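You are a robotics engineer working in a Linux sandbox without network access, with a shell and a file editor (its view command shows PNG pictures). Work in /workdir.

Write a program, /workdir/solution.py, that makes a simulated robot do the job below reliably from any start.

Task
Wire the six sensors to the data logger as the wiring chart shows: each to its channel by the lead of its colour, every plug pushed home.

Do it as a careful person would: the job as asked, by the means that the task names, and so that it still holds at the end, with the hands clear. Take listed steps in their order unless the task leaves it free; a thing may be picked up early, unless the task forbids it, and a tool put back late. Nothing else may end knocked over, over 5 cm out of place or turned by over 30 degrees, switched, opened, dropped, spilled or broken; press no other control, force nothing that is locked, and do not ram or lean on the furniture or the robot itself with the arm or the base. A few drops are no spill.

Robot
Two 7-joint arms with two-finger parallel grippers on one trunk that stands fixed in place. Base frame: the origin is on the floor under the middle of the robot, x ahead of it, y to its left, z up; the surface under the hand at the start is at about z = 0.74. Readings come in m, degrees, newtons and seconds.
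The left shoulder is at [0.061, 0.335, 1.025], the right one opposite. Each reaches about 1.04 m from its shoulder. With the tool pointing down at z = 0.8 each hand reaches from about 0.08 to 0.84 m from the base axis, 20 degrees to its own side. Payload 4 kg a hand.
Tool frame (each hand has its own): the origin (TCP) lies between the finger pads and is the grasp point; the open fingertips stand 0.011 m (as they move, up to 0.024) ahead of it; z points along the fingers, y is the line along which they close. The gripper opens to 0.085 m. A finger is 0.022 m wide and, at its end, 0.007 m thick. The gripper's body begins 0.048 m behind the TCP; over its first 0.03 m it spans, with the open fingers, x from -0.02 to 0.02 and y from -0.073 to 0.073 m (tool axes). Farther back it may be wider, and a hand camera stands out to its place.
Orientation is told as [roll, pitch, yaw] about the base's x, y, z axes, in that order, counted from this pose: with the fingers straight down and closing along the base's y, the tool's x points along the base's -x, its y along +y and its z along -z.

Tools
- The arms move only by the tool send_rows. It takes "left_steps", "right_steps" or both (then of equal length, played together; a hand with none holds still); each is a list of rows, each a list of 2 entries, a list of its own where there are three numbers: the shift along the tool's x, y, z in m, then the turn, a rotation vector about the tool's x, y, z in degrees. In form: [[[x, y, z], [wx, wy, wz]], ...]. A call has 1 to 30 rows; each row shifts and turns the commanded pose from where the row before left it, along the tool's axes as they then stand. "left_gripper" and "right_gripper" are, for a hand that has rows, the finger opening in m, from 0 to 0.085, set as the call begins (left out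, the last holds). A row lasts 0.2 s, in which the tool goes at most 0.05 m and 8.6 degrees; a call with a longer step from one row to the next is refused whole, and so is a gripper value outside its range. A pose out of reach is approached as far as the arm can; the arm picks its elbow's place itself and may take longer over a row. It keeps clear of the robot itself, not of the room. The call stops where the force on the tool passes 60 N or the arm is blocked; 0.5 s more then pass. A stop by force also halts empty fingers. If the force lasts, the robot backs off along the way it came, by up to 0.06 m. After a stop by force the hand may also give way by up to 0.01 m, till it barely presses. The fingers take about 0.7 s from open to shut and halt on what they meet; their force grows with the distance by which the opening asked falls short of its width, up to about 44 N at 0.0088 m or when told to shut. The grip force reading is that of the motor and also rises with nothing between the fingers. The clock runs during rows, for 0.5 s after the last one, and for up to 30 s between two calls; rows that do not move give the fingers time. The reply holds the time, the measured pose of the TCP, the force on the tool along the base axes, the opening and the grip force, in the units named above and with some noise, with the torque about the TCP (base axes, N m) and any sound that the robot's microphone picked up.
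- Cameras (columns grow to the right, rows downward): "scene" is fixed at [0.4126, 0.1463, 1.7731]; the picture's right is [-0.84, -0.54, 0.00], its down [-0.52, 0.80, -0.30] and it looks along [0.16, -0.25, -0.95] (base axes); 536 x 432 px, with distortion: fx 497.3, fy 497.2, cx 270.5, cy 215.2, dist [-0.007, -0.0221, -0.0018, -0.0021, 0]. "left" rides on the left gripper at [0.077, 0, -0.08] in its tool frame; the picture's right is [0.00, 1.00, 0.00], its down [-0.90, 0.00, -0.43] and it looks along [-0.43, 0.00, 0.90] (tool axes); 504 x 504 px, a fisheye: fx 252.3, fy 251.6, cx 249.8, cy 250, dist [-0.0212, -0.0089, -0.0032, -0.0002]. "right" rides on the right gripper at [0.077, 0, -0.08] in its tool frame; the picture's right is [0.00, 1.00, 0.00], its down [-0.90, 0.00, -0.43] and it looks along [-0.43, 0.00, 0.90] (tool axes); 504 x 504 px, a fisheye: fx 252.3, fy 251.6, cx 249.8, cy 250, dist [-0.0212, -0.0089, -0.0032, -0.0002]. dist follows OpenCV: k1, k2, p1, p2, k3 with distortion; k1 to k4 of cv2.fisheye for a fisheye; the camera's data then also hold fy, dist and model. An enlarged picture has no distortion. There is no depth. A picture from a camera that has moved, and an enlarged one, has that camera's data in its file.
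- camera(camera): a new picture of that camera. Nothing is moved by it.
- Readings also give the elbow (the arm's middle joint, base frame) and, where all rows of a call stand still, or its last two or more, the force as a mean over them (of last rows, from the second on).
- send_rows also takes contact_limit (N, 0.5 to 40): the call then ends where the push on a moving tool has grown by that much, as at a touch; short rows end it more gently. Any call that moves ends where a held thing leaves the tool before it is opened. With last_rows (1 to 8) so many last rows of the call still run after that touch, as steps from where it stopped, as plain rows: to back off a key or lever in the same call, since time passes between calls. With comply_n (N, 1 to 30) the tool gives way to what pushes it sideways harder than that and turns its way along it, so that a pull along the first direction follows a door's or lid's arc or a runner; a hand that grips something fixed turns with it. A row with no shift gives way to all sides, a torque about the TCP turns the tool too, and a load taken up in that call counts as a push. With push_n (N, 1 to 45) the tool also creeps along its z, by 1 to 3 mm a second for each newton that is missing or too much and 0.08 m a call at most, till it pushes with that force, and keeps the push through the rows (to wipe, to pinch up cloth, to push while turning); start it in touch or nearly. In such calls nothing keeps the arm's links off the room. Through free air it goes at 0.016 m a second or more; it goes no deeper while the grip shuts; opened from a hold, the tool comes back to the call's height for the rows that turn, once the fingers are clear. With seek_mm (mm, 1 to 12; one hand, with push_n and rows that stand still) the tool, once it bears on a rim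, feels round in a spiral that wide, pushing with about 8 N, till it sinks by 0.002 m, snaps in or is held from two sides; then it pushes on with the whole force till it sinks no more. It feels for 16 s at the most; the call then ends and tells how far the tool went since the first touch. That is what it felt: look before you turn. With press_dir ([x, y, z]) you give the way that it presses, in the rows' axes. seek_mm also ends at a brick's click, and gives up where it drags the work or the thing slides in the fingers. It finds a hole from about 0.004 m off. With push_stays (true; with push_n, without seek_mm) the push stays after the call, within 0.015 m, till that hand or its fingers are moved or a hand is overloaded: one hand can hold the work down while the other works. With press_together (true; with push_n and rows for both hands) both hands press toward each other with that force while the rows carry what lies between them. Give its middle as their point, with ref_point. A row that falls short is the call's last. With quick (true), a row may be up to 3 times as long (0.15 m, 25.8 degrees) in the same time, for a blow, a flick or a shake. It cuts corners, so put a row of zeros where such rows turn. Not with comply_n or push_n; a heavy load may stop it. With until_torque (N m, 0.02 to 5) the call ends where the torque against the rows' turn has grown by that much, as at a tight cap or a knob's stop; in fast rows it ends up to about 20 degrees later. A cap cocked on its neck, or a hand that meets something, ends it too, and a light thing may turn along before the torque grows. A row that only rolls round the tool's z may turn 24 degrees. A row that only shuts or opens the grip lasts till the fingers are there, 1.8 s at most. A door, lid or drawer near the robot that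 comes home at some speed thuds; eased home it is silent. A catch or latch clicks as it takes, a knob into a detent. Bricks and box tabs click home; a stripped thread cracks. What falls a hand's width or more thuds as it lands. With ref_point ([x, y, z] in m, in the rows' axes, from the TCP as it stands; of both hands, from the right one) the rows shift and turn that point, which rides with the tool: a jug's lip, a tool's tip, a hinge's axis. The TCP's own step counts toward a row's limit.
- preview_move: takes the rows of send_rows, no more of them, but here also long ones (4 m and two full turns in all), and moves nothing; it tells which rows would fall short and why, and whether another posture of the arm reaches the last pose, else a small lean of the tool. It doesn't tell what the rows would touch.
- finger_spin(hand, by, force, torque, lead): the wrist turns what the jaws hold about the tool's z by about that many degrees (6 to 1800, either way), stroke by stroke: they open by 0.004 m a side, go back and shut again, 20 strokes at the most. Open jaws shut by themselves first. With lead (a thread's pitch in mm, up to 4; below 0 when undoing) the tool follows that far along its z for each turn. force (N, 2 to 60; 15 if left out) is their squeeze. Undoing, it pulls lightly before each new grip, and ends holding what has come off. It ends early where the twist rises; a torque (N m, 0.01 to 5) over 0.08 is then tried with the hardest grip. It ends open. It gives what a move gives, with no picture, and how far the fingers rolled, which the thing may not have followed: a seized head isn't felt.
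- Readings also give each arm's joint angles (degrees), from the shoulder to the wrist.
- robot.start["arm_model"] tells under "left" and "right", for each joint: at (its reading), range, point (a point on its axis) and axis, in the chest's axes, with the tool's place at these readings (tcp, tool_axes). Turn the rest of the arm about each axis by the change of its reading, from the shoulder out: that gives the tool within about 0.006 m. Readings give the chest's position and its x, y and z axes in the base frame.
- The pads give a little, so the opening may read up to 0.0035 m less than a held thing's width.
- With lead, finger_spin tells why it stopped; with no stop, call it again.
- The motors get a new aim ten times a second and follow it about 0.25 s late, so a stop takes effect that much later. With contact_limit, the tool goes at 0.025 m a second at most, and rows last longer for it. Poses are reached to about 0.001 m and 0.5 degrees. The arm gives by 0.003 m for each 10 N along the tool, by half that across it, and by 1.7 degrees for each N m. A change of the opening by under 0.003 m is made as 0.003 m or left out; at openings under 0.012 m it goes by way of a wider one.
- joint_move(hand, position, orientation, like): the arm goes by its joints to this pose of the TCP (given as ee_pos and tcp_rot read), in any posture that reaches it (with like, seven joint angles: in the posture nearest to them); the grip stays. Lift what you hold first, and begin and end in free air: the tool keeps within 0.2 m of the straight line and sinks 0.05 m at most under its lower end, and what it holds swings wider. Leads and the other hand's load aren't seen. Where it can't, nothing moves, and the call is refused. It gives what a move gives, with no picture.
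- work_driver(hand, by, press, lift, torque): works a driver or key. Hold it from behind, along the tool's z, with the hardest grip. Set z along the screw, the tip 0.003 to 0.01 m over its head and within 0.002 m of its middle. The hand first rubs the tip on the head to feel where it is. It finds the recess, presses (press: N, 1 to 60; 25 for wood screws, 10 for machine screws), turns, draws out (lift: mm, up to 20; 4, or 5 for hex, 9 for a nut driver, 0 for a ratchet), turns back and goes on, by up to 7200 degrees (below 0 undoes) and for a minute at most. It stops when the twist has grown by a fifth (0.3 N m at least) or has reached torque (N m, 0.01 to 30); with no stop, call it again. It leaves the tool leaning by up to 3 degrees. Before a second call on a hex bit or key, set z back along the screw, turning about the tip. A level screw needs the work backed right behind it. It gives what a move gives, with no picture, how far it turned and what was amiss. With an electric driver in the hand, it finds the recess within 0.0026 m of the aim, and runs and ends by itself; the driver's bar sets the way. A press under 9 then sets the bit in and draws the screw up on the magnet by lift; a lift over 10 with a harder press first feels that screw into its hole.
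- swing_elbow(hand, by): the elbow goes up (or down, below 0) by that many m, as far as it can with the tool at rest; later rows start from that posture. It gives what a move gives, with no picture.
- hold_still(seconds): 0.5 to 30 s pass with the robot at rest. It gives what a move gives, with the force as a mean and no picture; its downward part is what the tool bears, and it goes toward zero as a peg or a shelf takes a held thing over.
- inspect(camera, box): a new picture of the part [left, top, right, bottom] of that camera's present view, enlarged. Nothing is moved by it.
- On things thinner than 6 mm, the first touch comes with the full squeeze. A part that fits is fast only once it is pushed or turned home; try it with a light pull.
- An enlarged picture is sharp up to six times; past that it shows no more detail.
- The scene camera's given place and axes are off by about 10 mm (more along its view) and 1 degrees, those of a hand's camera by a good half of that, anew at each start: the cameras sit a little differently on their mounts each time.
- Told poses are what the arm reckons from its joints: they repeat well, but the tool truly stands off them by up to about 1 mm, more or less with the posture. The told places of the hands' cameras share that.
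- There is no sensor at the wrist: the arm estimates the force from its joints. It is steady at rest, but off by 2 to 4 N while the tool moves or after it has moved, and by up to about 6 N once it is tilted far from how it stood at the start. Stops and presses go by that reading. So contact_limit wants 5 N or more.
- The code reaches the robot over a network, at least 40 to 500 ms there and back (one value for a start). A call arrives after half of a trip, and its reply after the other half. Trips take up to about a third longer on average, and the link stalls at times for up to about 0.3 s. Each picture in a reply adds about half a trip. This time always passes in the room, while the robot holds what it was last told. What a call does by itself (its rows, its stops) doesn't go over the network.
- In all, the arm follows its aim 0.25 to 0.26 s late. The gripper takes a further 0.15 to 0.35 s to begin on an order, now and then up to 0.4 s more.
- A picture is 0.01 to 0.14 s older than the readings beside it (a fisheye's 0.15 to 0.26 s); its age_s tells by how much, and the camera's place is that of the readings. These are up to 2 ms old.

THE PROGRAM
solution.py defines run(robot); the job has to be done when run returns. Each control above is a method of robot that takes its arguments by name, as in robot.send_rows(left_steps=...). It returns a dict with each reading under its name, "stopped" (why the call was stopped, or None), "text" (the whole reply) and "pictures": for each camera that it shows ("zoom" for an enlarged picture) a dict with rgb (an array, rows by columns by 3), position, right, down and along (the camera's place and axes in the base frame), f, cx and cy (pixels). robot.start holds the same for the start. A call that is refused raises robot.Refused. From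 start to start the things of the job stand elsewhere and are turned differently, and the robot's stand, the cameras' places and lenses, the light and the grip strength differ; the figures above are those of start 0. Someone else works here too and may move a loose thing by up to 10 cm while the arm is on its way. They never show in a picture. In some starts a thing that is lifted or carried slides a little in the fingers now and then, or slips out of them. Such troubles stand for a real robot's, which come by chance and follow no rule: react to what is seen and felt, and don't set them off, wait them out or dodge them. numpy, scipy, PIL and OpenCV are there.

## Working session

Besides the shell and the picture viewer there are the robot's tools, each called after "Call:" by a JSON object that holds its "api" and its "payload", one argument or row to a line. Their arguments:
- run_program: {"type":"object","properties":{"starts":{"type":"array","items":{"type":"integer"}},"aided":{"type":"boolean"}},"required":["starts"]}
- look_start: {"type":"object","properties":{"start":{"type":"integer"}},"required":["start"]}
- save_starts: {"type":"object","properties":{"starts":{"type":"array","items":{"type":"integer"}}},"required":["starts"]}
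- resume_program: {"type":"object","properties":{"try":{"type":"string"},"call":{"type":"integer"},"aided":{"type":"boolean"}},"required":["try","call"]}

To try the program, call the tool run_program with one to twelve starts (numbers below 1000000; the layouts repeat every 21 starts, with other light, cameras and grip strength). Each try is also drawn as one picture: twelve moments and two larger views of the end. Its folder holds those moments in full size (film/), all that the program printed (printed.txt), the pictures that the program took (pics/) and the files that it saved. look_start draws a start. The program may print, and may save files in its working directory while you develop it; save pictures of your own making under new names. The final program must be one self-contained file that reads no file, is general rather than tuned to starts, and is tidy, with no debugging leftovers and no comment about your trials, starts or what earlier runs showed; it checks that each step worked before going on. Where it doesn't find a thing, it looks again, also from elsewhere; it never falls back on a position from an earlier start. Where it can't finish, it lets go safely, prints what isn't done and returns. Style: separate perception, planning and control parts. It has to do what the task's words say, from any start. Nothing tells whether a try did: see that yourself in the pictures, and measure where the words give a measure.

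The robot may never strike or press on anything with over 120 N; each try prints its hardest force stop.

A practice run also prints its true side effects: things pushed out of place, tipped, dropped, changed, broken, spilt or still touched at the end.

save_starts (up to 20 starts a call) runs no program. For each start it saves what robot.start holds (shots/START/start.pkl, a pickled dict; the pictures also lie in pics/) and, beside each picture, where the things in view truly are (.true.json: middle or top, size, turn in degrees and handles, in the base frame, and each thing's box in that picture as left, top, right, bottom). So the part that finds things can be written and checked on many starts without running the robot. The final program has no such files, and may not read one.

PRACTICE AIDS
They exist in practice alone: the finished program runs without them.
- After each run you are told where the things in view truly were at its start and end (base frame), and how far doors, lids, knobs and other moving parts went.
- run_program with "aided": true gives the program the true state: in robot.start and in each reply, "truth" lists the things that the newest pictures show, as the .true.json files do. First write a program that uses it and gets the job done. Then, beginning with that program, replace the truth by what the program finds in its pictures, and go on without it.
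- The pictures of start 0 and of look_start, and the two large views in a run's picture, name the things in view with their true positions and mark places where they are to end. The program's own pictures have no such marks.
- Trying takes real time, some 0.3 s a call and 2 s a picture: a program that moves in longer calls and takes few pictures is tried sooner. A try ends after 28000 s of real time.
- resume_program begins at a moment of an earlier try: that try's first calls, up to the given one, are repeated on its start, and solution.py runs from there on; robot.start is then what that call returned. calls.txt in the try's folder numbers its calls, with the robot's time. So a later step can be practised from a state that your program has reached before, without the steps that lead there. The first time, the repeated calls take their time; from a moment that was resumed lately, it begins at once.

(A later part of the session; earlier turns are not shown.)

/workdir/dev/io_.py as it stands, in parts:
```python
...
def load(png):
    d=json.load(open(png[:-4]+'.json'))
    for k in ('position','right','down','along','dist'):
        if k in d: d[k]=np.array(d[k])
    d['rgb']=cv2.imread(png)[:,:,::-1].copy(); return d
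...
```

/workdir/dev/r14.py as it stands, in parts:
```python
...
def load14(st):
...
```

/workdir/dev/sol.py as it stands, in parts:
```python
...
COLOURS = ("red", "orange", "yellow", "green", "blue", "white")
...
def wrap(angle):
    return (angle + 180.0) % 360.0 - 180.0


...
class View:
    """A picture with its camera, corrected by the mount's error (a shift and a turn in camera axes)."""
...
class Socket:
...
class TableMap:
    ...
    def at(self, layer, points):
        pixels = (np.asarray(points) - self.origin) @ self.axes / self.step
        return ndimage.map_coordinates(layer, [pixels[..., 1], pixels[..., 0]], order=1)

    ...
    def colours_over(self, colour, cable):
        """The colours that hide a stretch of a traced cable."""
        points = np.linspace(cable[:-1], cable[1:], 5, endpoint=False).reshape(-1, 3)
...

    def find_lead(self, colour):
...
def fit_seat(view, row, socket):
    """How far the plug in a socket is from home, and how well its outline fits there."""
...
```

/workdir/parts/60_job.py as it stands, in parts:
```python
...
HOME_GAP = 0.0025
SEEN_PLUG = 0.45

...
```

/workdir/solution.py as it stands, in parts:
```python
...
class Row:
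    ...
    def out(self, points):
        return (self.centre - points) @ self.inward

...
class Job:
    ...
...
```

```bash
        poses = {hand: Pose(row.point(out, SIDE[hand] * left, height), row.heading) for hand in HANDS}
        self.arms.go({hand: self.path_to(hand, pose) for hand, pose in poses.items()}, grip=WIDE_OPEN)
        views = [self.arms.look(hand, [row.point(out, SIDE[hand] * left) for out in (0.0, 0.36) for left in lefts])
                 for hand in HANDS for lefts in ((-0.03, 0.29), (0.25, 0.58))]
        row.table_depth = row.table_depth or find_table_edge(row, views)
        return TableMap(row, views, (0.0, row.table_depth), (-0.6, 0.6), step=0.001)

    def frame_around(self, point, size):
        return [point + a * self.row.inward + b * self.row.leftward for a in (-size, size) for b in (-size, size)]

    def map_around(self, view, point, size):
        out, left = self.row.out(point), self.row.left(point)
        return TableMap(self.row, [view], (out - size, out + size), (left - size, left + size), step=0.0005)

    def look_down_on(self, errand):
        """A close map of a plug's surroundings from straight above, where hanging cables show in their true places."""
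        plug = errand.plug
        pose = grasp_pose(self.row, plug.position, plug.heading, PLUG_PITCH)
        middle, size = plug.position - 0.035 * direction(plug.heading), 0.095
        for hand in wiring_hands(self.row, self.reach, pose, errand.socket)[:1] + self.reach.hands_for([pose]):
            for above in poses_to_look_down(self.row, self.reach, hand, plug.position):
                view = self.look_from(hand, above, self.frame_around(middle, size))
                if view is not None:
                    return self.map_around(view, middle, size)
        return None

    # ---- Handling a plug ----

    def take(self, hand, plug, grasp):
        """Close the fingers on a plug or its cable and draw it clear. Returns how the plug sits, or None."""
        arms, above = self.arms, grasp.pose.shifted(0.025 * UP)
        if not arms.go({hand: self.path_to(hand, above)}, grip=grasp.opening):
            return None
        view = arms.look(hand, self.frame_around(grasp.point, 0.04))
        offset = self.map_around(view, grasp.point, 0.04).offset_of(plug.colour, grasp.point, grasp.pose.yaw)
        if offset is None:
            return None
        if arms.lower(hand, grasp.pose.shifted(offset - 0.003 * UP)) < 0.008:
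            hold = Hold(arms.pose(hand).to_tool(plug.position) * [1.0, 0.0, 1.0], grasp.pose.pitch)
            arms.shut(hand)
            widths = PLUG_WIDTHS if grasp.on_plug else CABLE_WIDTHS
            if (arms.holds(hand, widths) and arms.carry(hand, [arms.aim[hand].shifted(0.005 * UP), grasp.drawn_back])
                    and arms.holds(hand, widths)):
                return hold
        arms.let_go(hand, self.row.table_z + TRAVEL_HEIGHT)
        return None

    def plug_in(self, hand, socket, hold):
        """Carry the held plug to a socket, measure how it sits and push it home. Returns whether it is in."""
        arms, row = self.arms, self.row
        path = self.path_to(hand, seat_pose(row, socket, hold, -STANDOFF))
        for _ in range(2):
            if not arms.carry(hand, path) or not arms.holds(hand, PLUG_WIDTHS):
                return False
            pose = arms.pose(hand)
            view = arms.look(hand, pose.to_base([hold.point(along) + [0.0, y, 0.0]
                                                 for along in (-0.032, 0.065) for y in (-0.02, 0.02)]))
            seen, score = fit_hold(view, pose, hold)
            hold = seen if score > SEEN_PLUG else hold
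            if not is_firm(hold):
                return False
            ring, _, support = fit_ring(view, socket.kind, socket.position, row.inward)
            home = seat_pose(row, socket, hold).shifted((ring - socket.position) * (support > 0.45))
            if not arms.carry(hand, [home.shifted(-0.02 * row.inward)]):
                return False
            if arms.push(hand, home, row.inward):
                arms.let_go(hand, row.table_z + TRAVEL_HEIGHT + 0.02)
                return True
            path = [home.shifted(-STANDOFF * row.inward)]
            arms.move({hand: path}, step=0.004)
        return False

    def put_down(self, hand, pose):
        """Lay the held lead down at a pose, or else below the hand, and let go."""
        arms, row = self.arms, self.row
        if arms.opening(hand) > CABLE_WIDTHS[0]:
            if pose is None or not arms.carry(hand, self.path_to(hand, landing_start(pose))):
                here = arms.aim[hand]
                pose = grasp_pose(row, here.at_height(row.table_z + PLUG_RADIUS).position, here.yaw, here.pitch)
            arms.lower(hand, pose.shifted(0.001 * UP))
        arms.let_go(hand, row.table_z + TRAVEL_HEIGHT)

    def run_errand(self, table, errand):
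        """Wire the errand's plug, or else lay it where that can be done. Returns whether it is wired."""
        row, close = self.row, self.look_down_on(errand)
        if close is None:
            return False
        expected = errand.plug
        found = [plug for plug in close.find_plugs(expected.colour) if level_distance(plug.position, expected.position) < 0.025]
        plug = min(found, key=lambda plug: level_distance(plug.position, expected.position), default=replace(expected, score=0.0))
        errand = replace(errand, plug=plug)
        grasps = (grasp for grasp in free_grasps(row, close, plug)
                  if all(level_distance(grasp.point, point) > 0.004 for point in self.failed_grasps))
        for hand, grasp, laid in itertools.islice(possible_moves(row, self.reach, table, errand, grasps), 12):
            goal = laid or seat_pose(row, errand.socket, usual_hold(row), MOST_PUSH)
            path = self.path_to(hand, grasp.pose) + route(row, grasp.drawn_back, goal)
            if self.can_visit(hand, path) and self.make_room(hand, path):
                break
        else:
            return False
        hold = self.take(hand, plug, grasp)
        if hold is None:
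            self.failed_grasps.append(grasp.point)
            return False
        if laid is None:
            if self.plug_in(hand, errand.socket, hold):
                return True
            laid = laying_pose(row, self.reach, table, errand, hand, grasp, self.arms.aim[hand].position)
        self.put_down(hand, laid)
        return False

    # ---- Checking ----

    def gap_at(self, socket):
        """How far a socket's plug is from home, or None if no plug is seen in it."""
        seat = self.row.seat(socket)
        for yaw, pitch in ((0.0, -5.0), (20.0, -15.0), (-20.0, -15.0)):
            pose = viewing_pose(seat, 0.24, self.row.heading + yaw, pitch)
            for hand in self.reach.hands_for([pose])[:1]:
                view = self.look_from(hand, pose, self.frame_around(seat, 0.04))
                gap, score = (None, 0.0) if view is None else fit_seat(view, self.row, socket)
                if score > SEEN_PLUG:
                    return gap
        return None

    def press_home(self, socket, gap):
        """Take a plug that stands out of its socket by its body and push it again."""
        arms, row = self.arms, self.row
        home = seat_pose(row, socket, usual_hold(row)).shifted(-0.003 * row.inward)
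        pose = home.shifted(-gap * row.inward)
        for hand in self.reach.hands_for([home.shifted(MOST_PUSH * row.inward)])[:1]:
            path = self.path_to(hand, pose.shifted(0.025 * UP))
            if self.make_room(hand, path) and arms.go({hand: path}, grip=RELEASE_OPENING):
                if arms.lower(hand, pose) < 0.003:
                    arms.shut(hand)
                    if arms.holds(hand, PLUG_WIDTHS):
                        arms.push(hand, home, row.inward)
                arms.let_go(hand, row.table_z + TRAVEL_HEIGHT + 0.02)

    def check_sockets(self):
        """Look at every socket that should hold a plug, and push in those that stand out. Returns the ones that still do."""
        self.arms.heard["pop"] = 0
        proud = []
        for socket in [socket for socket in self.row.sockets if socket.filled]:
            gap = self.gap_at(socket)
            for _ in range(2):
                if gap is not None and gap > HOME_GAP:
                    self.press_home(socket, gap)
                    gap = self.gap_at(socket)
            socket.filled = gap is not None
            if socket.filled and gap > HOME_GAP:
                proud.append(socket)
        return proud

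    # ---- The whole job ----

    def open_colours(self):
        """The leads that have a loose end and haven't been given up."""
        return [colour for colour in COLOURS if self.setbacks[colour] < MOST_SETBACKS
                and not all(socket.filled for socket in self.row.of_colour(colour))]

    def take_step(self):
        """Map the table and get on with one plug. A lead that keeps failing waits for the others."""
        table = self.map_table()
        colours = self.open_colours()
        least = min(self.setbacks[colour] // 4 for colour in colours)
        leads = {colour: table.find_lead(colour) for colour in colours if self.setbacks[colour] // 4 == least}
        unseen = [colour for colour, lead in leads.items() if lead is None]
        if len(unseen) == len(leads):
            self.setbacks.update(unseen)
            return
        lead = choose_lead(self.row, [lead for lead in leads.values() if lead is not None])
        errand = choose_errand(self.row, table, lead)
        errand.socket.filled = self.run_errand(table, errand)
        if not errand.socket.filled:
            self.setbacks[lead.colour] += 1

    def work(self):
        """Do the job. Returns what isn't done, in words."""
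        self.stand_clear()
        for hand in HANDS:
            self.arms.centre_wrist(hand)
        if not self.survey():
            return ["the sockets weren't found, so nothing is wired"]
        if not self.learn_wiring():
            return ["the chart couldn't be read, so nothing is wired"]
        proud = []
        for _ in range(4):
            while self.open_colours() and not self.arms.heard["pop"]:
                self.take_step()
            proud = self.check_sockets()
            if not self.open_colours():
                break
        return ([f"the {s.colour} lead isn't in its {s.kind} socket" for s in self.row.sockets if not s.filled]
                + [f"the {s.colour} plug isn't fully home in its {s.kind} socket" for s in proud])


def run(robot):
    job = Job(robot)
    try:
        left_to_do = job.work()
    except robot.Refused as refusal:
        left_to_do = [f"the work ended early, as the robot refused a call ({refusal})"]
    job.stand_clear()
    print("Not done: " + "; ".join(left_to_do) if left_to_do else "All six sensors are wired, with every plug home.")
EOF
python - <<'EOF'
f='/workdir/parts/40_planning.py'
s=open(f).read()
s=s.replace('''def raised(row, pose):''','''def is_firm(hold):
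    """Whether a plug sits well enough between the pads to be pushed in."""
    return -0.014 < hold.centre[0] < 0.006 and hold.centre[2] < FINGERTIP and -28.0 < hold.pitch < -4.0


def raised(row, pose):''')
open(f,'w').write(s)
EOF
cat > dev/wrap.py <<'EOF'

# ======== DEV ONLY ========
import pickle,json,time,copy,traceback,base64
_real_run=run
def _f(v):
    if isinstance(v,Pose): return 'P(%s y%.0f p%.0f)'%(_f(v.position),v.yaw,v.pitch)
    if isinstance(v,np.ndarray): return '['+' '.join('%.1f'%(x*1000) for x in v.ravel()[:6])+']'
    if isinstance(v,Plug): return '%s%s h%.0f s%.2f'%(v.colour,_f(v.position[:2]),v.heading,v.score)
    if isinstance(v,Socket): return '%s-%s'%(v.colour,v.kind)
    if isinstance(v,Errand): return 'E(%s->%s)'%(_f(v.plug),_f(v.socket))
    if isinstance(v,Grasp): return 'G(b%.0f %s)'%(v.behind*1000,_f(v.pose))
    if isinstance(v,Hold): return 'H(%s p%.1f)'%(_f(v.centre),v.pitch)
    if isinstance(v,Lead): return 'L(%s under %s)'%(v.colour,sorted(v.under))
    if isinstance(v,(float,np.floating)): return '%.4f'%v
    if isinstance(v,(list,tuple)): return '('+', '.join(_f(x) for x in v[:6])+')'
    if isinstance(v,(Job,Arms,Row,TableMap,View,Reach)): return '.'
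    return str(v)[:60]
def run(robot):
    log=open('log.txt','w'); S=dict(n=0,t=0,depth=0,step=0,truth=None,views=[]); G=globals()
    def P(*x): print('%4d %5.0f'%(S['n'],S['t']),' '*S['depth'],*x,file=log,flush=True)
    class R:
        Refused=robot.Refused; start=robot.start
        def __getattr__(s,name):
            def call(**k):
                S['n']+=1
                try: r=getattr(robot,name)(**k)
                except robot.Refused as e: P('REFUSED',name,e); raise
                S['t']=r.get('time_s',S['t'])
                if name=='preview_move' and 'fall short' in r['text']: P('preview:',r['text'][:200].replace('\n',' '))
                if name=='send_rows':
                    hs=[h for h in HANDS if h+'_steps' in k]
                    if r['stopped'] or r.get('heard') or S.get('verbose'): P('>',*[(h[0],_f(np.array(r[h+'_ee_pos'])),r[h+'_force'],r[h+'_opening']) for h in hs],str(r['stopped'])[:70],r.get('heard'))
                return r
            return call
    def spy(owner,name,verbose=False):
        fn=G[name] if owner is None else getattr(owner,name)
        def w(*a,**k):
            old=S.get('verbose'); S['verbose']=old or verbose; S['depth']+=1
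            try: r=fn(*a,**k)
            finally: S['depth']-=1; S['verbose']=old
            P(name,*[x for x in map(_f,a) if x!='.'],'=>',_f(r)); return r
        if owner is None: G[name]=w
        else: setattr(owner,name,w)
    for n in ('survey','learn_wiring','take','plug_in','put_down','gap_at','press_home','check_sockets'): spy(Job,n)
    for n in ('lower',): spy(Arms,n)
    for n in ('push','shut'): spy(Arms,n,True)
    for n in ('choose_lead','choose_errand','fit_hold','fit_seat'): spy(None,n)
    spy(TableMap,'offset_of')
    fr=fit_ring
    def fit_ring2(view,kind,centre,*a,**k):
        r=fr(view,kind,centre,*a,**k)
        if S['step']: P('ring',_f(r[0]-centre),'%.2f'%r[2])
        return r
    G['fit_ring']=fit_ring2
    go=Arms.go
    def go2(self,paths,**k):
        r=go(self,paths,**k)
        if not r: P('GO FAILED',*[(h,_f(p[-1]),_f(self.pose(h)),self.reading[h+'_joint angles']) for h,p in paths.items()])
        return r
    Arms.go=go2
    look=Arms.look
    def look2(self,hand,points):
        v=look(self,hand,points); S['views'].append(dict(n=S['n'],hand=hand,pose=vars(self.pose(hand)),pic={k:x for k,x in v.picture.items()})); return v
    Arms.look=look2
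    def state(job):
        r=job.row
        return dict(n=S['n'],row=r and dict(sockets=[vars(s).copy() for s in r.sockets],centre=r.centre,heading=r.heading,table_depth=r.table_depth),err=job.arms.mount_error,
            setbacks=dict(job.setbacks),failed=list(job.failed_grasps),reach=vars(job.reach),lens={h:dict(p,rgb=p['rgb'].shape) for h,p in job.arms.lens.items()},yaw={h:p.yaw for h,p in job.arms.aim.items()})
    def saving(name):
        fn=getattr(Job,name)
        def w(job):
            st=state(job); S['step']+=1; S['views']=[]
            P('==== step',S['step'],name,''.join(s.colour[0].upper() if s.filled else '.' for s in job.row.sockets),_f(job.row.centre) if S['step']==1 else '')
            try: return fn(job)
            finally: pickle.dump((st,S['views']),open('step%02d.pkl'%S['step'],'wb'))
        setattr(Job,name,w)
    saving('take_step'); saving('check_sockets')
    rb=R()
    if 'RESUME' in G:
        st=pickle.loads(base64.b64decode(RESUME))
        rb.start=dict(robot.start,pictures={h:dict(p,rgb=np.zeros(p['rgb'],np.uint8)) for h,p in st['lens'].items()})
        Reach.__init__=lambda self,start:vars(self).update(st['reach'])
        def survey(job):
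            job.row=Row([Socket(**s) for s in st['row']['sockets']],st['row']['centre'],st['row']['heading'],st['row']['table_depth'])
            job.arms.mount_error=st['err']; job.setbacks.update(st['setbacks']); job.failed_grasps=st['failed']; return True
        sc=Job.stand_clear
        Job.survey=survey; Job.learn_wiring=lambda job:True; Arms.centre_wrist=lambda *a:None
        Job.stand_clear=lambda job:job.row and sc(job)
        S['n']=st['n']
    t0=time.time()
    try: _real_run(rb)
    except Exception: P(traceback.format_exc()); raise
    finally: P('real seconds',round(time.time()-t0))
EOF
cat > dev/build.py <<'EOF'
import sys,glob,pickle,base64
# usage: build.py [resume:runs/X/stepNN.pkl] [extra files appended]
args=sys.argv[1:]; res=None
if args and args[0].startswith('resume:'): res=args.pop(0)[7:]
src=''.join(open(f).read() for f in sorted(glob.glob('/workdir/parts/*.py')))
open('/workdir/dev/sol.py','w').write(src)
if res:
    st=pickle.load(open(res,'rb'))[0]; print('resume at call',st['n'])
    src+='\nRESUME=%r\n'%base64.b64encode(pickle.dumps(st))
for a in args: src+='\n'+open(a).read()
open('/workdir/solution.py','w').write(src.rstrip('\n')+'\n')
compile(src,'solution.py','exec')
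EOF
python dev/build.py dev/wrap.py && cat > dev/t8.py <<'EOF'
from r14 import *
import time
ims=[]
st0=pickle.load(open('shots/0/start.pkl','rb')); reach=Reach(st0)
done=[('red','sensor'),('orange','sensor'),('yellow','channel'),('white','channel'),('green','sensor'),('blue','channel')]
for st,k in ((3,0),(3,4),(10,0),(15,6),(0,6),(10,6)):
    row,err,pairs,P=load14(st)
    for c,kind in done[:k]:
        if (st,c) not in ((3,'yellow'),(0,'green')): [s for s in row.of_colour(c) if s.kind==kind][0].filled=True
    t=time.time()
    m=TableMap(row,pairs[k],(0,.333),(-.6,.6),.001)
    L=[m.find_lead(c) for c in COLOURS]; t1=time.time()
    print(st,k,[(l.colour,sorted(l.under)) if l else None for l in L])
    L=[l for l in L if l]
    lead=choose_lead(row,L); e=choose_errand(row,m,lead); t2=time.time()
    mv=next(possible_moves(row,reach,m,e,free_grasps(row,m,e.plug)),None)
    print('   ',lead.colour,e.socket.kind,e.plug.position,mv and (mv[0],mv[1].behind,mv[2]),[[round(next((g.behind for g in free_grasps(row,m,p)),-1)*1000) for p in l.plugs] for l in L],round(t1-t,1),round(t2-t1,1),round(time.time()-t2,1))
    ims.append(paint(m,[p for l in L for p in l.plugs],[m.cable_of(l.plugs[0]) for l in L])[:,150:1050])
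mont(ims,2,sc=.9)
EOF
python dev/t8.py
```

```text
3 0 [('red', ['white']), ('orange', ['yellow']), ('yellow', []), ('green', []), ('blue', []), ('white', [])]
    yellow sensor [ 0.5007 -0.1015  0.7467] ('right', 0.0387, Pose(position=array([ 0.4778, -0.0432,  0.7644]), yaw=np.float64(18.466230098354863), pitch=-4.0, roll=0.0)) [[2, 2], [2, 2], [39, 39], [2, 2], [2, 2], [2, 2]] 1.0 0.1 0.2
3 4 [('red', []), ('orange', ['yellow']), ('yellow', ['orange']), ('green', ['orange', 'red']), ('blue', ['orange', 'red']), ('white', [])]
    red channel [0.4976 0.0214 0.7467] ('left', 0.0287, Pose(position=array([0.452 , 0.0978, 0.7644]), yaw=np.float64(-37.79999999999993), pitch=-4.0, roll=0.0)) [[29], [29], [39, 44], [2, 114], [2, 2], [2]] 1.0 0.0 0.2
10 0 [('red', []), ('orange', []), ('yellow', []), ('green', []), ('blue', []), ('white', [])]
    red sensor [0.5587 0.0187 0.7494] ('left', 0.002, None) [[2, 2], [2, 2], [2, 2], [2, 2], [2, 2], [2, 2]] 0.8 0.1 0.2
15 6 [('red', ['white']), ('orange', []), ('yellow', ['blue', 'orange', 'white']), ('green', []), ('blue', ['orange']), ('white', ['blue', 'green'])]
    red channel [ 0.5198 -0.1002  0.7479] ('left', 0.0837, Pose(position=array([0.4069, 0.0417, 0.7656]), yaw=np.float64(-36.399999999999935), pitch=-4.0, roll=0.0)) [[84], [104], [109], [-1000], [2], [69]] 1.0 0.0 0.1
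0 6 [('red', []), ('orange', ['blue', 'white']), ('yellow', ['blue', 'orange', 'white']), ('green', ['orange', 'red']), ('blue', []), ('white', ['blue'])]
    red channel [0.6534 0.0099 0.7477] ('right', 0.002, None) [[2], [114], [2], [2, 2], [2], [2]] 0.9 0.0 0.1
10 6 [('red', ['green']), ('orange', []), ('yellow', ['blue', 'orange', 'white']), ('green', ['red']), ('blue', ['orange', 'red']), ('white', [])]
    red channel [ 0.4957 -0.0617  0.7494] ('right', 0.0337, Pose(position=array([0.4282, 0.0816, 0.7671]), yaw=np.float64(-59.999999999999936), pitch=-4.0, roll=0.0)) [[34], [104], [2], [44], [-1000], [29]] 0.9 0.0 0.1
```

View /workdir/tmp/a.png

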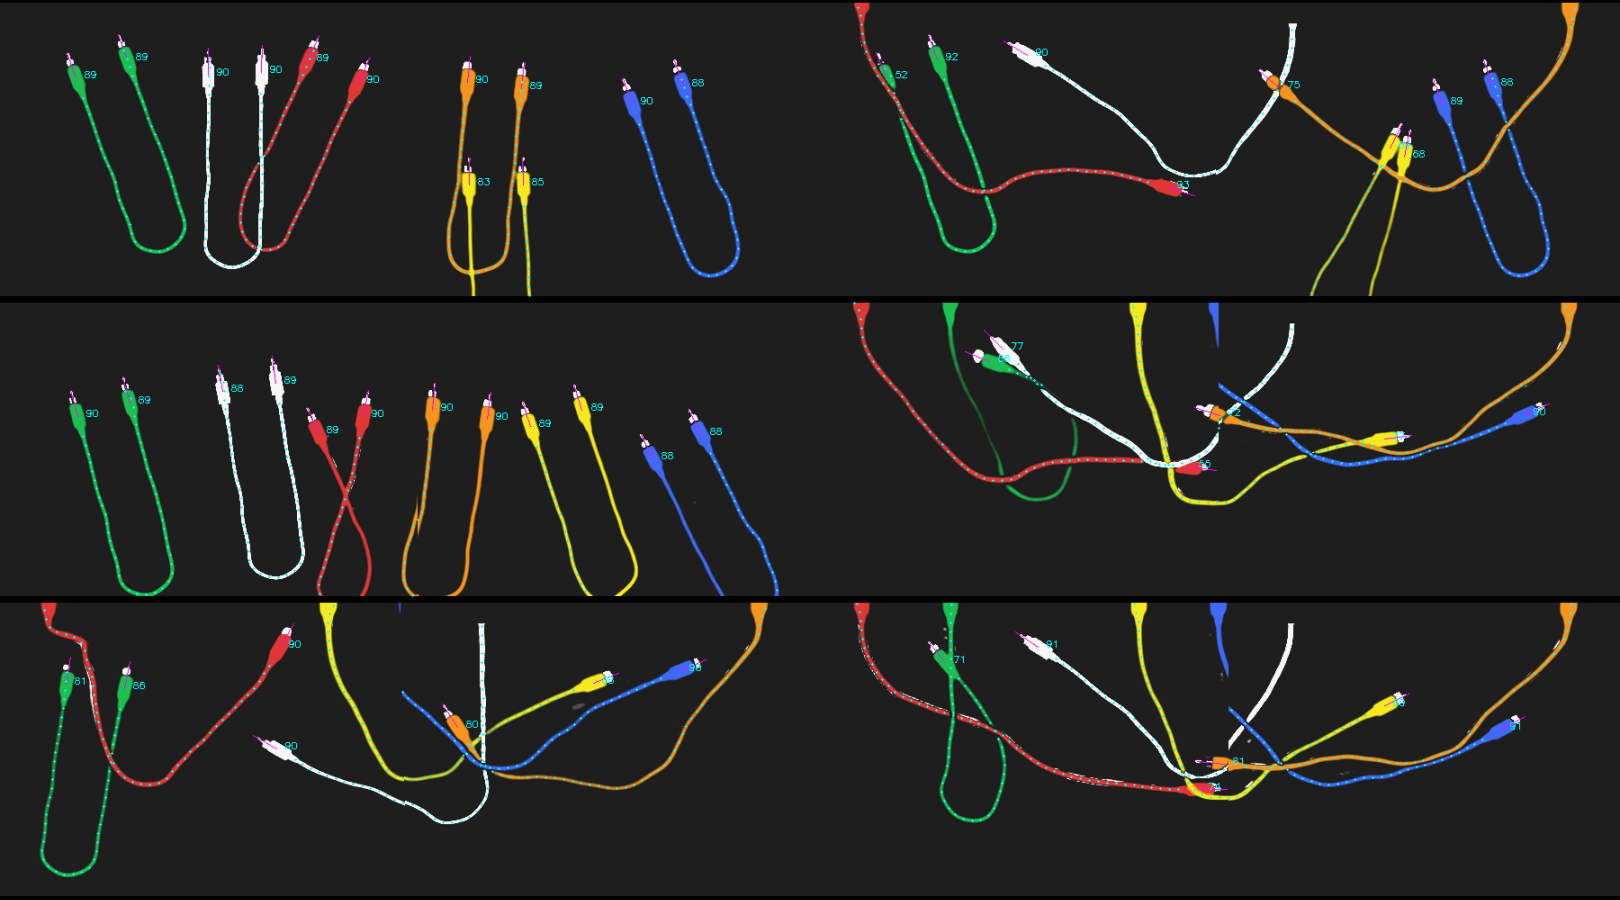

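```bash
cd /workdir && wc -l parts/* solution.py && python - <<'EOF'
f='parts/30_table.py'
s=open(f).read()
a='''        own = self.at(self.shares[colour], points)
        return {other for other in COLOURS if (self.at(self.shares[other], points) > own + 0.3).sum() >= 2}
'''
b='''        shares = np.array([self.at(self.shares[other], points) for other in COLOURS])
        stretches, count = ndimage.label(shares.max(axis=0) > shares[COLOURS.index(colour)] + 0.3)
        return {COLOURS[shares[:, stretches == i + 1].sum(axis=1).argmax()] for i in range(count)
                if (stretches == i + 1).sum() > 1}
'''
assert a in s
open(f,'w').write(s.replace(a,b))
EOF
python dev/build.py dev/wrap.py && python dev/t8.py | grep -v '^   '
cat > dev/t10.py <<'EOF'
from io_ import *
from sol import *
from r14 import load14
for st in (3,15):
    D=pickle.load(open(f'/workdir/runs/014_start{st}/data.pkl','rb')); row=load14(st)[0]
    for d in D:
        if d['tag'] in('in','stand'):
            print(st,d['colour'],d['tag'],np.round(fit_seat(View(d['pic'],d['err']),row,Socket('',d['sock'])),4),end=' | ' if d['tag']=='stand' else '\n')
EOF
python dev/t10.py
```

```text
   184 parts/00_head.py
   204 parts/10_sockets.py
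   123 parts/20_chart.py
   207 parts/30_table.py
    99 parts/35_held.py
   271 parts/40_planning.py
   147 parts/50_control.py
   319 parts/60_job.py
  1648 solution.py
  3202 total
3 0 [('red', ['white']), ('orange', ['yellow']), ('yellow', []), ('green', []), ('blue', []), ('white', [])]
3 4 [('red', []), ('orange', ['yellow']), ('yellow', []), ('green', ['red']), ('blue', ['red']), ('white', [])]
10 0 [('red', []), ('orange', []), ('yellow', []), ('green', []), ('blue', []), ('white', [])]
15 6 [('red', ['white']), ('orange', []), ('yellow', ['orange']), ('green', []), ('blue', ['orange']), ('white', ['green'])]
0 6 [('red', []), ('orange', ['blue']), ('yellow', ['orange']), ('green', ['red']), ('blue', []), ('white', [])]
10 6 [('red', []), ('orange', []), ('yellow', ['orange']), ('green', []), ('blue', ['orange', 'red']), ('white', [])]
3 red stand [0.004  0.3723] | 3 red in [0.0008 0.7072]
3 orange stand [0.0014 0.4309] | 3 orange in [-0.0004  0.7063]
3 yellow stand [-0.0028  0.2492] | 3 yellow in [0.0022 0.1502]
3 white stand [-0.0028  0.3411] | 3 white in [0.0052 0.7458]
3 green stand [0.0032 0.3861] | 3 green in [0.0008 0.5562]
3 blue stand [0.0034 0.3406] | 3 blue in [-0.0008  0.71  ]
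15 red stand [0.0048 0.424 ] | 15 red in [-0.0006  0.6722]
15 orange stand [0.0014 0.379 ] | 15 orange in [-0.0018  0.6956]
15 yellow stand [0.0044 0.3504] | 15 yellow in [-0.002   0.7148]
15 white stand [0.002  0.3512] | 15 white in [-0.0024  0.6441]
15 green stand [0.0054 0.3856] | 15 green in [0.0004 0.6341]
15 blue stand [0.005  0.3534] | 15 blue in [-0.0016  0.6928]
```

```bash
cd /workdir && sed -i 's/^SEEN_PLUG = 0.45/SEEN_PLUG = 0.48/' parts/60_job.py && python dev/build.py dev/wrap.py
```

```text
(no output)
```

Call:
{"api": "run_program", "payload": {
  "starts": [0,3,10,15]
}}

```text
start 0: the program ran to its end; ended at 977 s after 637 calls; force stops 0; side effects: none; picture: runs/019_start0/film.png
truly, at the start (base frame, m): red lead middle [0.478, -0.126, 0.744]; red plug middle [0.589, -0.053, 0.747], turned -68.0 degrees; red plug middle [0.605, -0.112, 0.747], turned -73.0 degrees; green lead middle [0.493, 0.236, 0.743]; green plug middle [0.623, 0.239, 0.747], turned -102.0 degrees; green plug middle [0.611, 0.181, 0.747], turned -102.0 degrees; yellow lead middle [0.494, -0.316, 0.743]; yellow plug middle [0.623, -0.295, 0.747], turned -94.0 degrees; yellow plug middle [0.618, -0.356, 0.747], turned -94.0 degrees; blue lead middle [0.487, -0.488, 0.743]; blue plug middle [0.583, -0.401, 0.747], turned -61.0 degrees; blue plug middle [0.612, -0.453, 0.747], turned -61.0 degrees; white lead middle [0.417, 0.069, 0.743]; white plug middle [0.547, 0.07, 0.747], turned -103.0 degrees; white plug middle [0.534, 0.011, 0.747], turned -103.0 degrees; orange lead middle [0.495, -0.19, 0.744]
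truly, at the end (base frame, m): red lead middle [0.567, 0.097, 0.753]; red plug middle [0.688, 0.25, 0.785], turned -90.0 degrees; red plug middle [0.584, -0.113, 0.747], turned -156.0 degrees; green lead middle [0.594, 0.005, 0.764]; green plug middle [0.687, 0.16, 0.785], turned -89.0 degrees; green plug middle [0.688, -0.149, 0.785], turned -91.0 degrees; yellow lead middle [0.495, -0.32, 0.743]; yellow plug middle [0.624, -0.298, 0.747], turned -85.0 degrees; yellow plug middle [0.618, -0.356, 0.747], turned -94.0 degrees; blue lead middle [0.575, -0.222, 0.759]; blue plug middle [0.688, -0.11, 0.785], turned -90.0 degrees; blue plug middle [0.688, -0.329, 0.784], turned -90.0 degrees; white lead middle [0.591, -0.326, 0.766]; white plug middle [0.688, -0.42, 0.785], turned -90.0 degrees; white plug middle [0.688, -0.23, 0.785], turned -90.0 degrees; orange lead middle [0.603, -0.342, 0.764]
Not done: the yellow lead isn't in its sensor socket; the yellow lead isn't in its channel socket; the red lead isn't in its channel socket

start 3: the program ran to its end; ended at 880 s after 472 calls; force stops 0; side effects: none; picture: runs/019_start3/film.png
truly, at the start (base frame, m): red lead middle [0.512, 0.101, 0.743]; red plug middle [0.64, 0.077, 0.747], turned -113.0 degrees; red plug middle [0.615, 0.022, 0.747], turned -114.0 degrees; green lead middle [0.511, 0.265, 0.743]; green plug middle [0.62, 0.336, 0.747], turned -70.0 degrees; green plug middle [0.64, 0.28, 0.747], turned -70.0 degrees; yellow lead middle [0.378, -0.135, 0.739]; yellow plug middle [0.504, -0.101, 0.747], turned -90.0 degrees; yellow plug middle [0.504, -0.162, 0.747], turned -89.0 degrees; blue lead middle [0.484, -0.352, 0.743]; blue plug middle [0.593, -0.281,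 0.747], turned -70.0 degrees; blue plug middle [0.614, -0.338, 0.747], turned -70.0 degrees; white lead middle [0.497, 0.16, 0.744]; white plug middle [0.622, 0.189, 0.747], turned -89.0 degrees; white plug middle [0.625, 0.13, 0.747], turned -91.0 degrees; orange lead middle [0.488, -0.115, 0.743]
truly, at the end (base frame, m): red lead middle [0.604, 0.182, 0.766]; red plug middle [0.687, 0.35, 0.786], turned -90.0 degrees; red plug middle [0.688, 0.03, 0.785], turned -90.0 degrees; green lead middle [0.594, 0.113, 0.762]; green plug middle [0.688, 0.26, 0.785], turned -89.0 degrees; green plug middle [0.686, -0.049, 0.785], turned -93.0 degrees; yellow lead middle [0.565, 0.128, 0.763]; yellow plug middle [0.687, 0.17, 0.785], turned -89.0 degrees; yellow plug middle [0.687, 0.07, 0.786], turned -90.0 degrees; blue lead middle [0.574, -0.116, 0.759]; blue plug middle [0.688, -0.01, 0.784], turned -89.0 degrees; blue plug middle [0.687, -0.229, 0.784], turned -93.0 degrees; white lead middle [0.589, -0.227, 0.764]; white plug middle [0.687, -0.32, 0.785], turned -90.0 degrees; white plug middle [0.686, -0.13, 0.785], turned -90.0 degrees; orange lead middle [0.599, -0.248, 0.764]
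All six sensors are wired, with every plug home.

start 10: the program ran to its end; ended at 1004 s after 556 calls; force stops 0; side effects: none; picture: runs/019_start10/film.png
truly, at the start (base frame, m): red lead middle [0.449, -0.013, 0.745]; red plug middle [0.561, 0.02, 0.747], turned 114.0 degrees; red plug middle [0.578, -0.033, 0.747], turned 79.0 degrees; green lead middle [0.464, 0.226, 0.743]; green plug middle [0.579, 0.286, 0.747], turned -76.0 degrees; green plug middle [0.594, 0.228, 0.747], turned -76.0 degrees; yellow lead middle [0.457, -0.285, 0.743]; yellow plug middle [0.568, -0.218, 0.747], turned -72.0 degrees; yellow plug middle [0.587, -0.275, 0.747], turned -72.0 degrees; blue lead middle [0.434, -0.437, 0.743]; blue plug middle [0.533, -0.353, 0.747], turned -63.0 degrees; blue plug middle [0.561, -0.406, 0.747], turned -63.0 degrees; white lead middle [0.484, 0.073, 0.743]; white plug middle [0.604, 0.125, 0.747], turned -80.0 degrees; white plug middle [0.614, 0.065, 0.747], turned -80.0 degrees; orange lead middle [0.457, -0.121, 0.743]
truly, at the end (base frame, m): red lead middle [0.609, 0.139, 0.769]; red plug middle [0.688, 0.3, 0.785], turned 91.0 degrees; red plug middle [0.687, -0.019, 0.785], turned 89.0 degrees; green lead middle [0.591, 0.056, 0.773]; green plug middle [0.688, 0.21, 0.785], turned -89.0 degrees; green plug middle [0.687, -0.1, 0.785], turned -89.0 degrees; yellow lead middle [0.566, 0.051, 0.763]; yellow plug middle [0.687, 0.12, 0.785], turned -89.0 degrees; yellow plug middle [0.686, 0.019, 0.785], turned -88.0 degrees; blue lead middle [0.587, -0.205, 0.76]; blue plug middle [0.686, -0.061, 0.785], turned -88.0 degrees; blue plug middle [0.687, -0.28, 0.785], turned -89.0 degrees; white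 lead middle [0.589, -0.277, 0.764]; white plug middle [0.688, -0.37, 0.785], turned -90.0 degrees; white plug middle [0.687, -0.18, 0.785], turned -89.0 degrees; orange lead middle [0.598, -0.302, 0.765]
All six sensors are wired, with every plug home.

start 15: the program ran to its end; ended at 1051 s after 609 calls; force stops 1, the hardest at 66 N; side effects: none; picture: runs/019_start15/film.png
truly, at the start (base frame, m): red lead middle [0.473, -0.057, 0.743]; red plug middle [0.603, -0.054, 0.747], turned -102.0 degrees; red plug middle [0.591, -0.113, 0.747], turned -102.0 degrees; green lead middle [0.501, 0.116, 0.744]; green plug middle [0.613, 0.19, 0.747], turned -66.0 degrees; green plug middle [0.624, 0.135, 0.747], turned -65.0 degrees; yellow lead middle [0.441, -0.248, 0.743]; yellow plug middle [0.567, -0.279, 0.747], turned -117.0 degrees; yellow plug middle [0.54, -0.332, 0.747], turned -117.0 degrees; blue lead middle [0.475, -0.405, 0.743]; blue plug middle [0.603, -0.429, 0.747], turned -114.0 degrees; blue plug middle [0.578, -0.484, 0.747], turned -114.0 degrees; white lead middle [0.505, 0.052, 0.744]; white plug middle [0.631, 0.084, 0.747], turned -85.0 degrees; white plug middle [0.633, 0.027, 0.747], turned -90.0 degrees; orange lead middle [0.456, -0.145, 0.743]
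truly, at the end (base frame, m): red lead middle [0.607, 0.071, 0.772]; red plug middle [0.686, 0.249, 0.785], turned -87.0 degrees; red plug middle [0.687, -0.069, 0.785], turned -91.0 degrees; green lead middle [0.615, 0.014, 0.777]; green plug middle [0.687, 0.16, 0.785], turned -89.0 degrees; green plug middle [0.686, -0.149, 0.785], turned -91.0 degrees; yellow lead middle [0.576, -0.014, 0.762]; yellow plug middle [0.687, 0.07, 0.784], turned -88.0 degrees; yellow plug middle [0.688, -0.03, 0.784], turned -90.0 degrees; blue lead middle [0.583, -0.249, 0.759]; blue plug middle [0.687, -0.11, 0.784], turned -88.0 degrees; blue plug middle [0.688, -0.33, 0.784], turned -89.0 degrees; white lead middle [0.592, -0.063, 0.77]; white plug middle [0.687, -0.229, 0.785], turned 87.0 degrees; white plug middle [0.522, -0.029, 0.75], turned -55.0 degrees; orange lead middle [0.598, -0.353, 0.765]
Not done: the white lead isn't in its sensor socket
```

```bash
cd /workdir && cp solution.py tmp/sol_019.py && cat > dev/brief.py <<'EOF'
import sys,re
# one line per step
for run in sys.argv[1:]:
    print('##',run); cur=None; out=[]
    for l in open(f'/workdir/runs/{run}/log.txt'):
        t=l[11:].strip()
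        if t.startswith('==== step'):
            cur=[t.split()[2]+' '+t.split()[4]]; out.append(cur)
        elif cur is None: 
            if 'False' in t or 'FAIL' in t or 'REFUSED' in t: print(t[:150])
        elif t.startswith('choose_lead'): cur.append(re.sub(r"[\[\]',]",'',t.split('=> L(')[1][:-1]).replace(' under ','<').rstrip('<'))
        elif t.startswith('choose_errand'):
            m=re.search(r'=> E\(\w+\[(\S+) (\S+)\] h(\S+) s(\S+)->\w+-(\w)',t); cur.append('(%.0f,%.0f h%s s%s)>%s'%(float(m[1]),float(m[2]),m[3],m[4][1:],m[5]))
        elif t.startswith('take '):
            m=re.search(r'take (\w).*G\(b(\d+).*=> (\w)',t); cur.append('%s b%s %s'%(m[1],m[2],'ok' if m[3]=='H' else 'FAIL'))
        elif t.startswith('offset_of') and 'None' in t: cur.append('gone')
        elif t.startswith('plug_in'): cur.append('IN' if t.endswith('True') else 'NOT-IN')
        elif t.startswith('put_down'): cur.append('lay'+re.sub(r'\.\d','',t.split('=>')[0].split(' ',2)[2]).replace('P([','(').replace(']',''))
        elif t.startswith('push') and t.endswith('False'): cur.append('nosnap')
        elif t.startswith('GO FAILED'): cur.append('GOFAIL')
        elif t.startswith('preview'): cur.append('pv')
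        elif t.startswith('gap_at'): cur.append(t.split('=> ')[1][:7] if 'None' in t else '%.1f'%(1000*float(t.split('=> ')[1])))
        elif t.startswith('press_home'): cur.append('PRESS')
        elif t.startswith('>'):
            for k in ('pop','left the tool','thud'):
                if k in t: cur.append(k.upper())
        elif t.startswith('real') or 'Error' in t or 'REFUSED' in t: cur.append(t[:100])
    last=None
    for c in out:
        k=re.sub(r'[-\d.]','',' '.join(c[1:]))
        if len(c)==3 and k==last: print(c[0].split()[0],end=' ')
        else: print(('\n' if last is not None else '')+' '.join(c),end=' ')
        last=k
    print()
EOF
python dev/brief.py 019_start0 019_start15
```

```text
## 019_start0
1 ............ blue (581,-402 h29 s.90)>c r b2 ok IN 
2 .....B...... blue (605,-425 h-58 s.91)>s r b2 ok IN 
3 .....B...B.. orange<blue (629,-215 h3 s.91)>s r b2 ok IN 
4 .....B...B.O orange<red (649,-139 h52 s.93)>c 5 6 
7 .....B...B.O orange<red (649,-139 h52 s.92)>c r b2 ok IN 
8 .....B.O.B.O white (534,12 h-13 s.89)>c r b2 ok IN 
9 .....B.OWB.O white (550,58 h70 s.90)>s r b2 ok IN 
10 .....B.OWBWO green (608,182 h-12 s.85)>c l b2 ok lay(589 141 766 y-15 p-12)  
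11 .....B.OWBWO green (596,139 h-15 s.85)>c r b2 ok IN 
12 .....BGOWBWO green (595,162 h67 s.86)>s l b2 ok IN 
13 .G...BGOWBWO red<blue orange (581,-66 h62 s.64)>s r b34 ok lay(470 -84 765 y7 p-4)  
14 .G...BGOWBWO red<blue orange (500,-52 h56 s.87)>s l b2 ok IN 
15 RG...BGOWBWO red (583,-110 h-66 s.92)>c 16 17 
18 RG...BGOWBWO yellow<blue orange white (625,-297 h4 s.69)>c 
19 RG...BGOWBWO yellow<blue white (626,-297 h5 s.69)>c 
20 RG...BGOWBWO yellow<white (625,-298 h6 s.69)>c 
21 RG...BGOWBWO yellow<blue orange white (625,-297 h4 s.69)>c 
22 RG...BGOWBWO red (583,-111 h-66 s.92)>c 23 24 25 
26 RG...BGOWBWO yellow<orange white (625,-297 h4 s.68)>c 
27 RG...BGOWBWO yellow<blue orange white (625,-297 h4 s.69)>c 
28 RG...BGOWBWO yellow<white (626,-297 h4 s.69)>c 
29 RG...BGOWBWO yellow<blue orange white (624,-297 h4 s.67)>c 
30 RG...BGOWBWO red (583,-110 h-66 s.92)>c 31 32 33 
34 RG...BGOWBWO yellow<orange white (626,-297 h5 s.69)>c 35 
36 RG...BGOWBWO yellow<blue white (625,-297 h4 s.69)>c 
37 RG...BGOWBWO yellow<orange white (626,-297 h5 s.69)>c 
38 RG...BGOWBWO red (583,-112 h-66 s.90)>c 39 
40 RG...BGOWBWO yellow<white (626,-297 h5 s.70)>c 
41 RG...BGOWBWO yellow<orange white (625,-297 h6 s.68)>c 
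42 RG...BGOWBWO -0.8 -0.6 -0.8 -0.8 -0.6 -0.6 -0.0 -1.2 -0.2 real seconds 1359 
## 019_start15
1 ............ red (602,-53 h-13 s.90)>s l b2 ok IN 
2 R........... red (577,-62 h-70 s.91)>c r b2 ok IN 
3 R...R....... yellow (565,-276 h-27 s.90)>s r b2 ok IN 
4 R.Y.R....... yellow (526,-259 h-79 s.89)>c r b2 ok IN 
5 R.YYR....... blue (601,-427 h-24 s.91)>c r b2 ok IN 
6 R.YYRB...... blue (565,-424 h-75 s.90)>s r b2 ok IN 
7 R.YYRB...B.. orange (561,-214 h-20 s.91)>s r b2 ok GOFAIL NOT-IN lay(560 -356 766 y-29 p-12)  
8 R.YYRB...B.. orange (585,-164 h25 s.87)>c r b2 ok IN 
9 R.YYRB.O.B.. orange<blue (564,-356 h-55 s.83)>s r b89 ok lay(457 -355 765 y-29 p-4)  
10 R.YYRB.O.B.. orange (534,-397 h-56 s.89)>s r b2 ok IN 
11 R.YYRB.O.B.O green<orange (622,135 h24 s.85)>c r b2 ok IN 
12 R.YYRBGO.B.O green<red (612,195 h40 s.85)>s l b29 ok lay(543 140 765 y43 p-4)  
13 R.YYRBGO.B.O green<orange (566,162 h42 s.82)>s l b2 ok IN 
14 RGYYRBGO.B.O white (642,81 h11 s.90)>c l b29 ok GOFAIL lay(506 123 765 y14 p-4)  
15 RGYYRBGO.B.O THUD white<green orange red yellow (630,17 h-22 s.80)>c l b109 ok lay(452 -71 765 y-20 p-4)  
16 RGYYRBGO.B.O white (559,-36 h17 s.80)>c 
17 RGYYRBGO.B.O white (647,23 h-32 s.96)>c GOFAIL GOFAIL l b74 FAIL 
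18 RGYYRBGO.B.O GOFAIL white<yellow (560,-232 h-103 s.71)>s 
19 RGYYRBGO.B.O white (643,94 h14 s.89)>c r b2 ok IN 
20 RGYYRBGOWB.O white<red (525,-28 h-138 s.84)>s 21 
22 RGYYRBGOWB.O white (525,-29 h-138 s.90)>s 
23 RGYYRBGOWB.O white<red (525,-28 h-138 s.85)>s 24 25 26 27 28 
29 RGYYRBGOWB.O 0.4 -0.2 -0.0 -0.2 0.6 0.4 1.2 0.8 -0.6 -0.0 -0.2 real seconds 1799 
```

```bash
cd /workdir && python dev/brief.py 019_start3 019_start10
```

```text
## 019_start3
1 ............ yellow (500,-101 h0 s.88)>s r b29 ok lay(486 -39 764 y18 p-4)  
2 ............ blue (590,-282 h20 s.88)>c r b2 ok IN 
3 .....B...... blue (607,-307 h-67 s.87)>s r b2 ok IN 
4 .....B...B.. orange<blue (614,-98 h-6 s.90)>c r b2 ok IN 
5 .....B.O.B.. orange<blue (608,-161 h-2 s.90)>s r b2 ok IN 
6 .....B.O.B.O white (624,130 h-2 s.91)>c r b2 ok IN 
7 .....B.OWB.O white (617,173 h53 s.91)>s r b2 ok IN 
8 .....B.OWBWO green (639,279 h19 s.92)>c l b2 ok IN 
9 .....BGOWBWO green (597,268 h67 s.86)>s l b2 ok IN 
10 .G...BGOWBWO red (614,23 h-25 s.90)>c l b2 ok IN 
11 .G..RBGOWBWO red (639,79 h-24 s.90)>s l b2 ok IN 
12 RG..RBGOWBWO yellow (515,-31 h10 s.89)>s l b2 ok IN 
13 RGY.RBGOWBWO yellow (505,-150 h-70 s.80)>c r b64 FAIL 
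14 RGY.RBGOWBWO yellow (499,-147 h-97 s.87)>c r b29 ok lay(420 -62 764 y-35 p-4)  
15 RGY.RBGOWBWO yellow (435,-84 h-90 s.90)>c l b2 ok IN 
16 RGYYRBGOWBWO -1.2 -0.0 -0.0 -1.2 -0.8 -0.2 1.0 0.4 0.6 1.0 -1.2 -1.8 real seconds 1298 
## 019_start10
1 ............ red (558,20 h24 s.91)>s l b2 ok IN 
2 R........... red (542,29 h-72 s.85)>c r b2 ok IN 
3 R...R....... yellow (567,-217 h18 s.89)>s r b2 ok lay(510 -206 765 y-15 p-12)  
4 R...R....... yellow (521,-204 h-6 s.89)>s l b2 ok IN 
5 R.Y.R....... yellow (557,-211 h-74 s.88)>c r b2 ok IN 
6 R.YYR....... blue (531,-353 h27 s.89)>c r b2 ok IN 
7 R.YYRB...... blue (560,-369 h-76 s.88)>s r b2 ok IN 
8 R.YYRB...B.. orange<blue (574,-167 h-10 s.89)>s r b2 ok GOFAIL NOT-IN lay(571 -315 765 y-30 p-12)  
9 R.YYRB...B.. orange (586,-112 h29 s.91)>c r b39 ok lay(499 -133 764 y23 p-4)  
10 R.YYRB...B.. orange (537,-117 h23 s.92)>c r b2 ok IN 
11 R.YYRB.O.B.. orange<blue (584,-287 h-30 s.73)>s r b94 ok lay(473 -301 764 y-29 p-4)  
12 R.YYRB.O.B.. orange (564,-339 h-53 s.88)>s r b2 ok IN 
13 R.YYRB.O.B.O white<orange red yellow (614,66 h8 s.81)>c l b34 ok lay(523 -6 764 y-20 p-4)  
14 R.YYRB.O.B.O white<yellow (558,-22 h-38 s.92)>c r b2 ok IN 
15 R.YYRB.OWB.O white<red yellow (656,155 h57 s.89)>s GOFAIL l b124 FAIL 
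16 R.YYRB.OWB.O white (587,56 h62 s.89)>s r b8 ok IN 
17 R.YYRB.OWBWO green (593,229 h15 s.85)>c l b2 ok lay(490 133 765 y-21 p-12)  
18 R.YYRB.OWBWO green (576,287 h14 s.86)>s l b2 ok IN 
19 RGYYRB.OWBWO green (507,112 h-70 s.86)>c r b2 ok IN 
20 RGYYRBGOWBWO -0.0 -0.4 -0.4 0.2 0.6 1.4 0.6 0.2 0.2 0.2 -2.0 -1.4 real seconds 1567 
```

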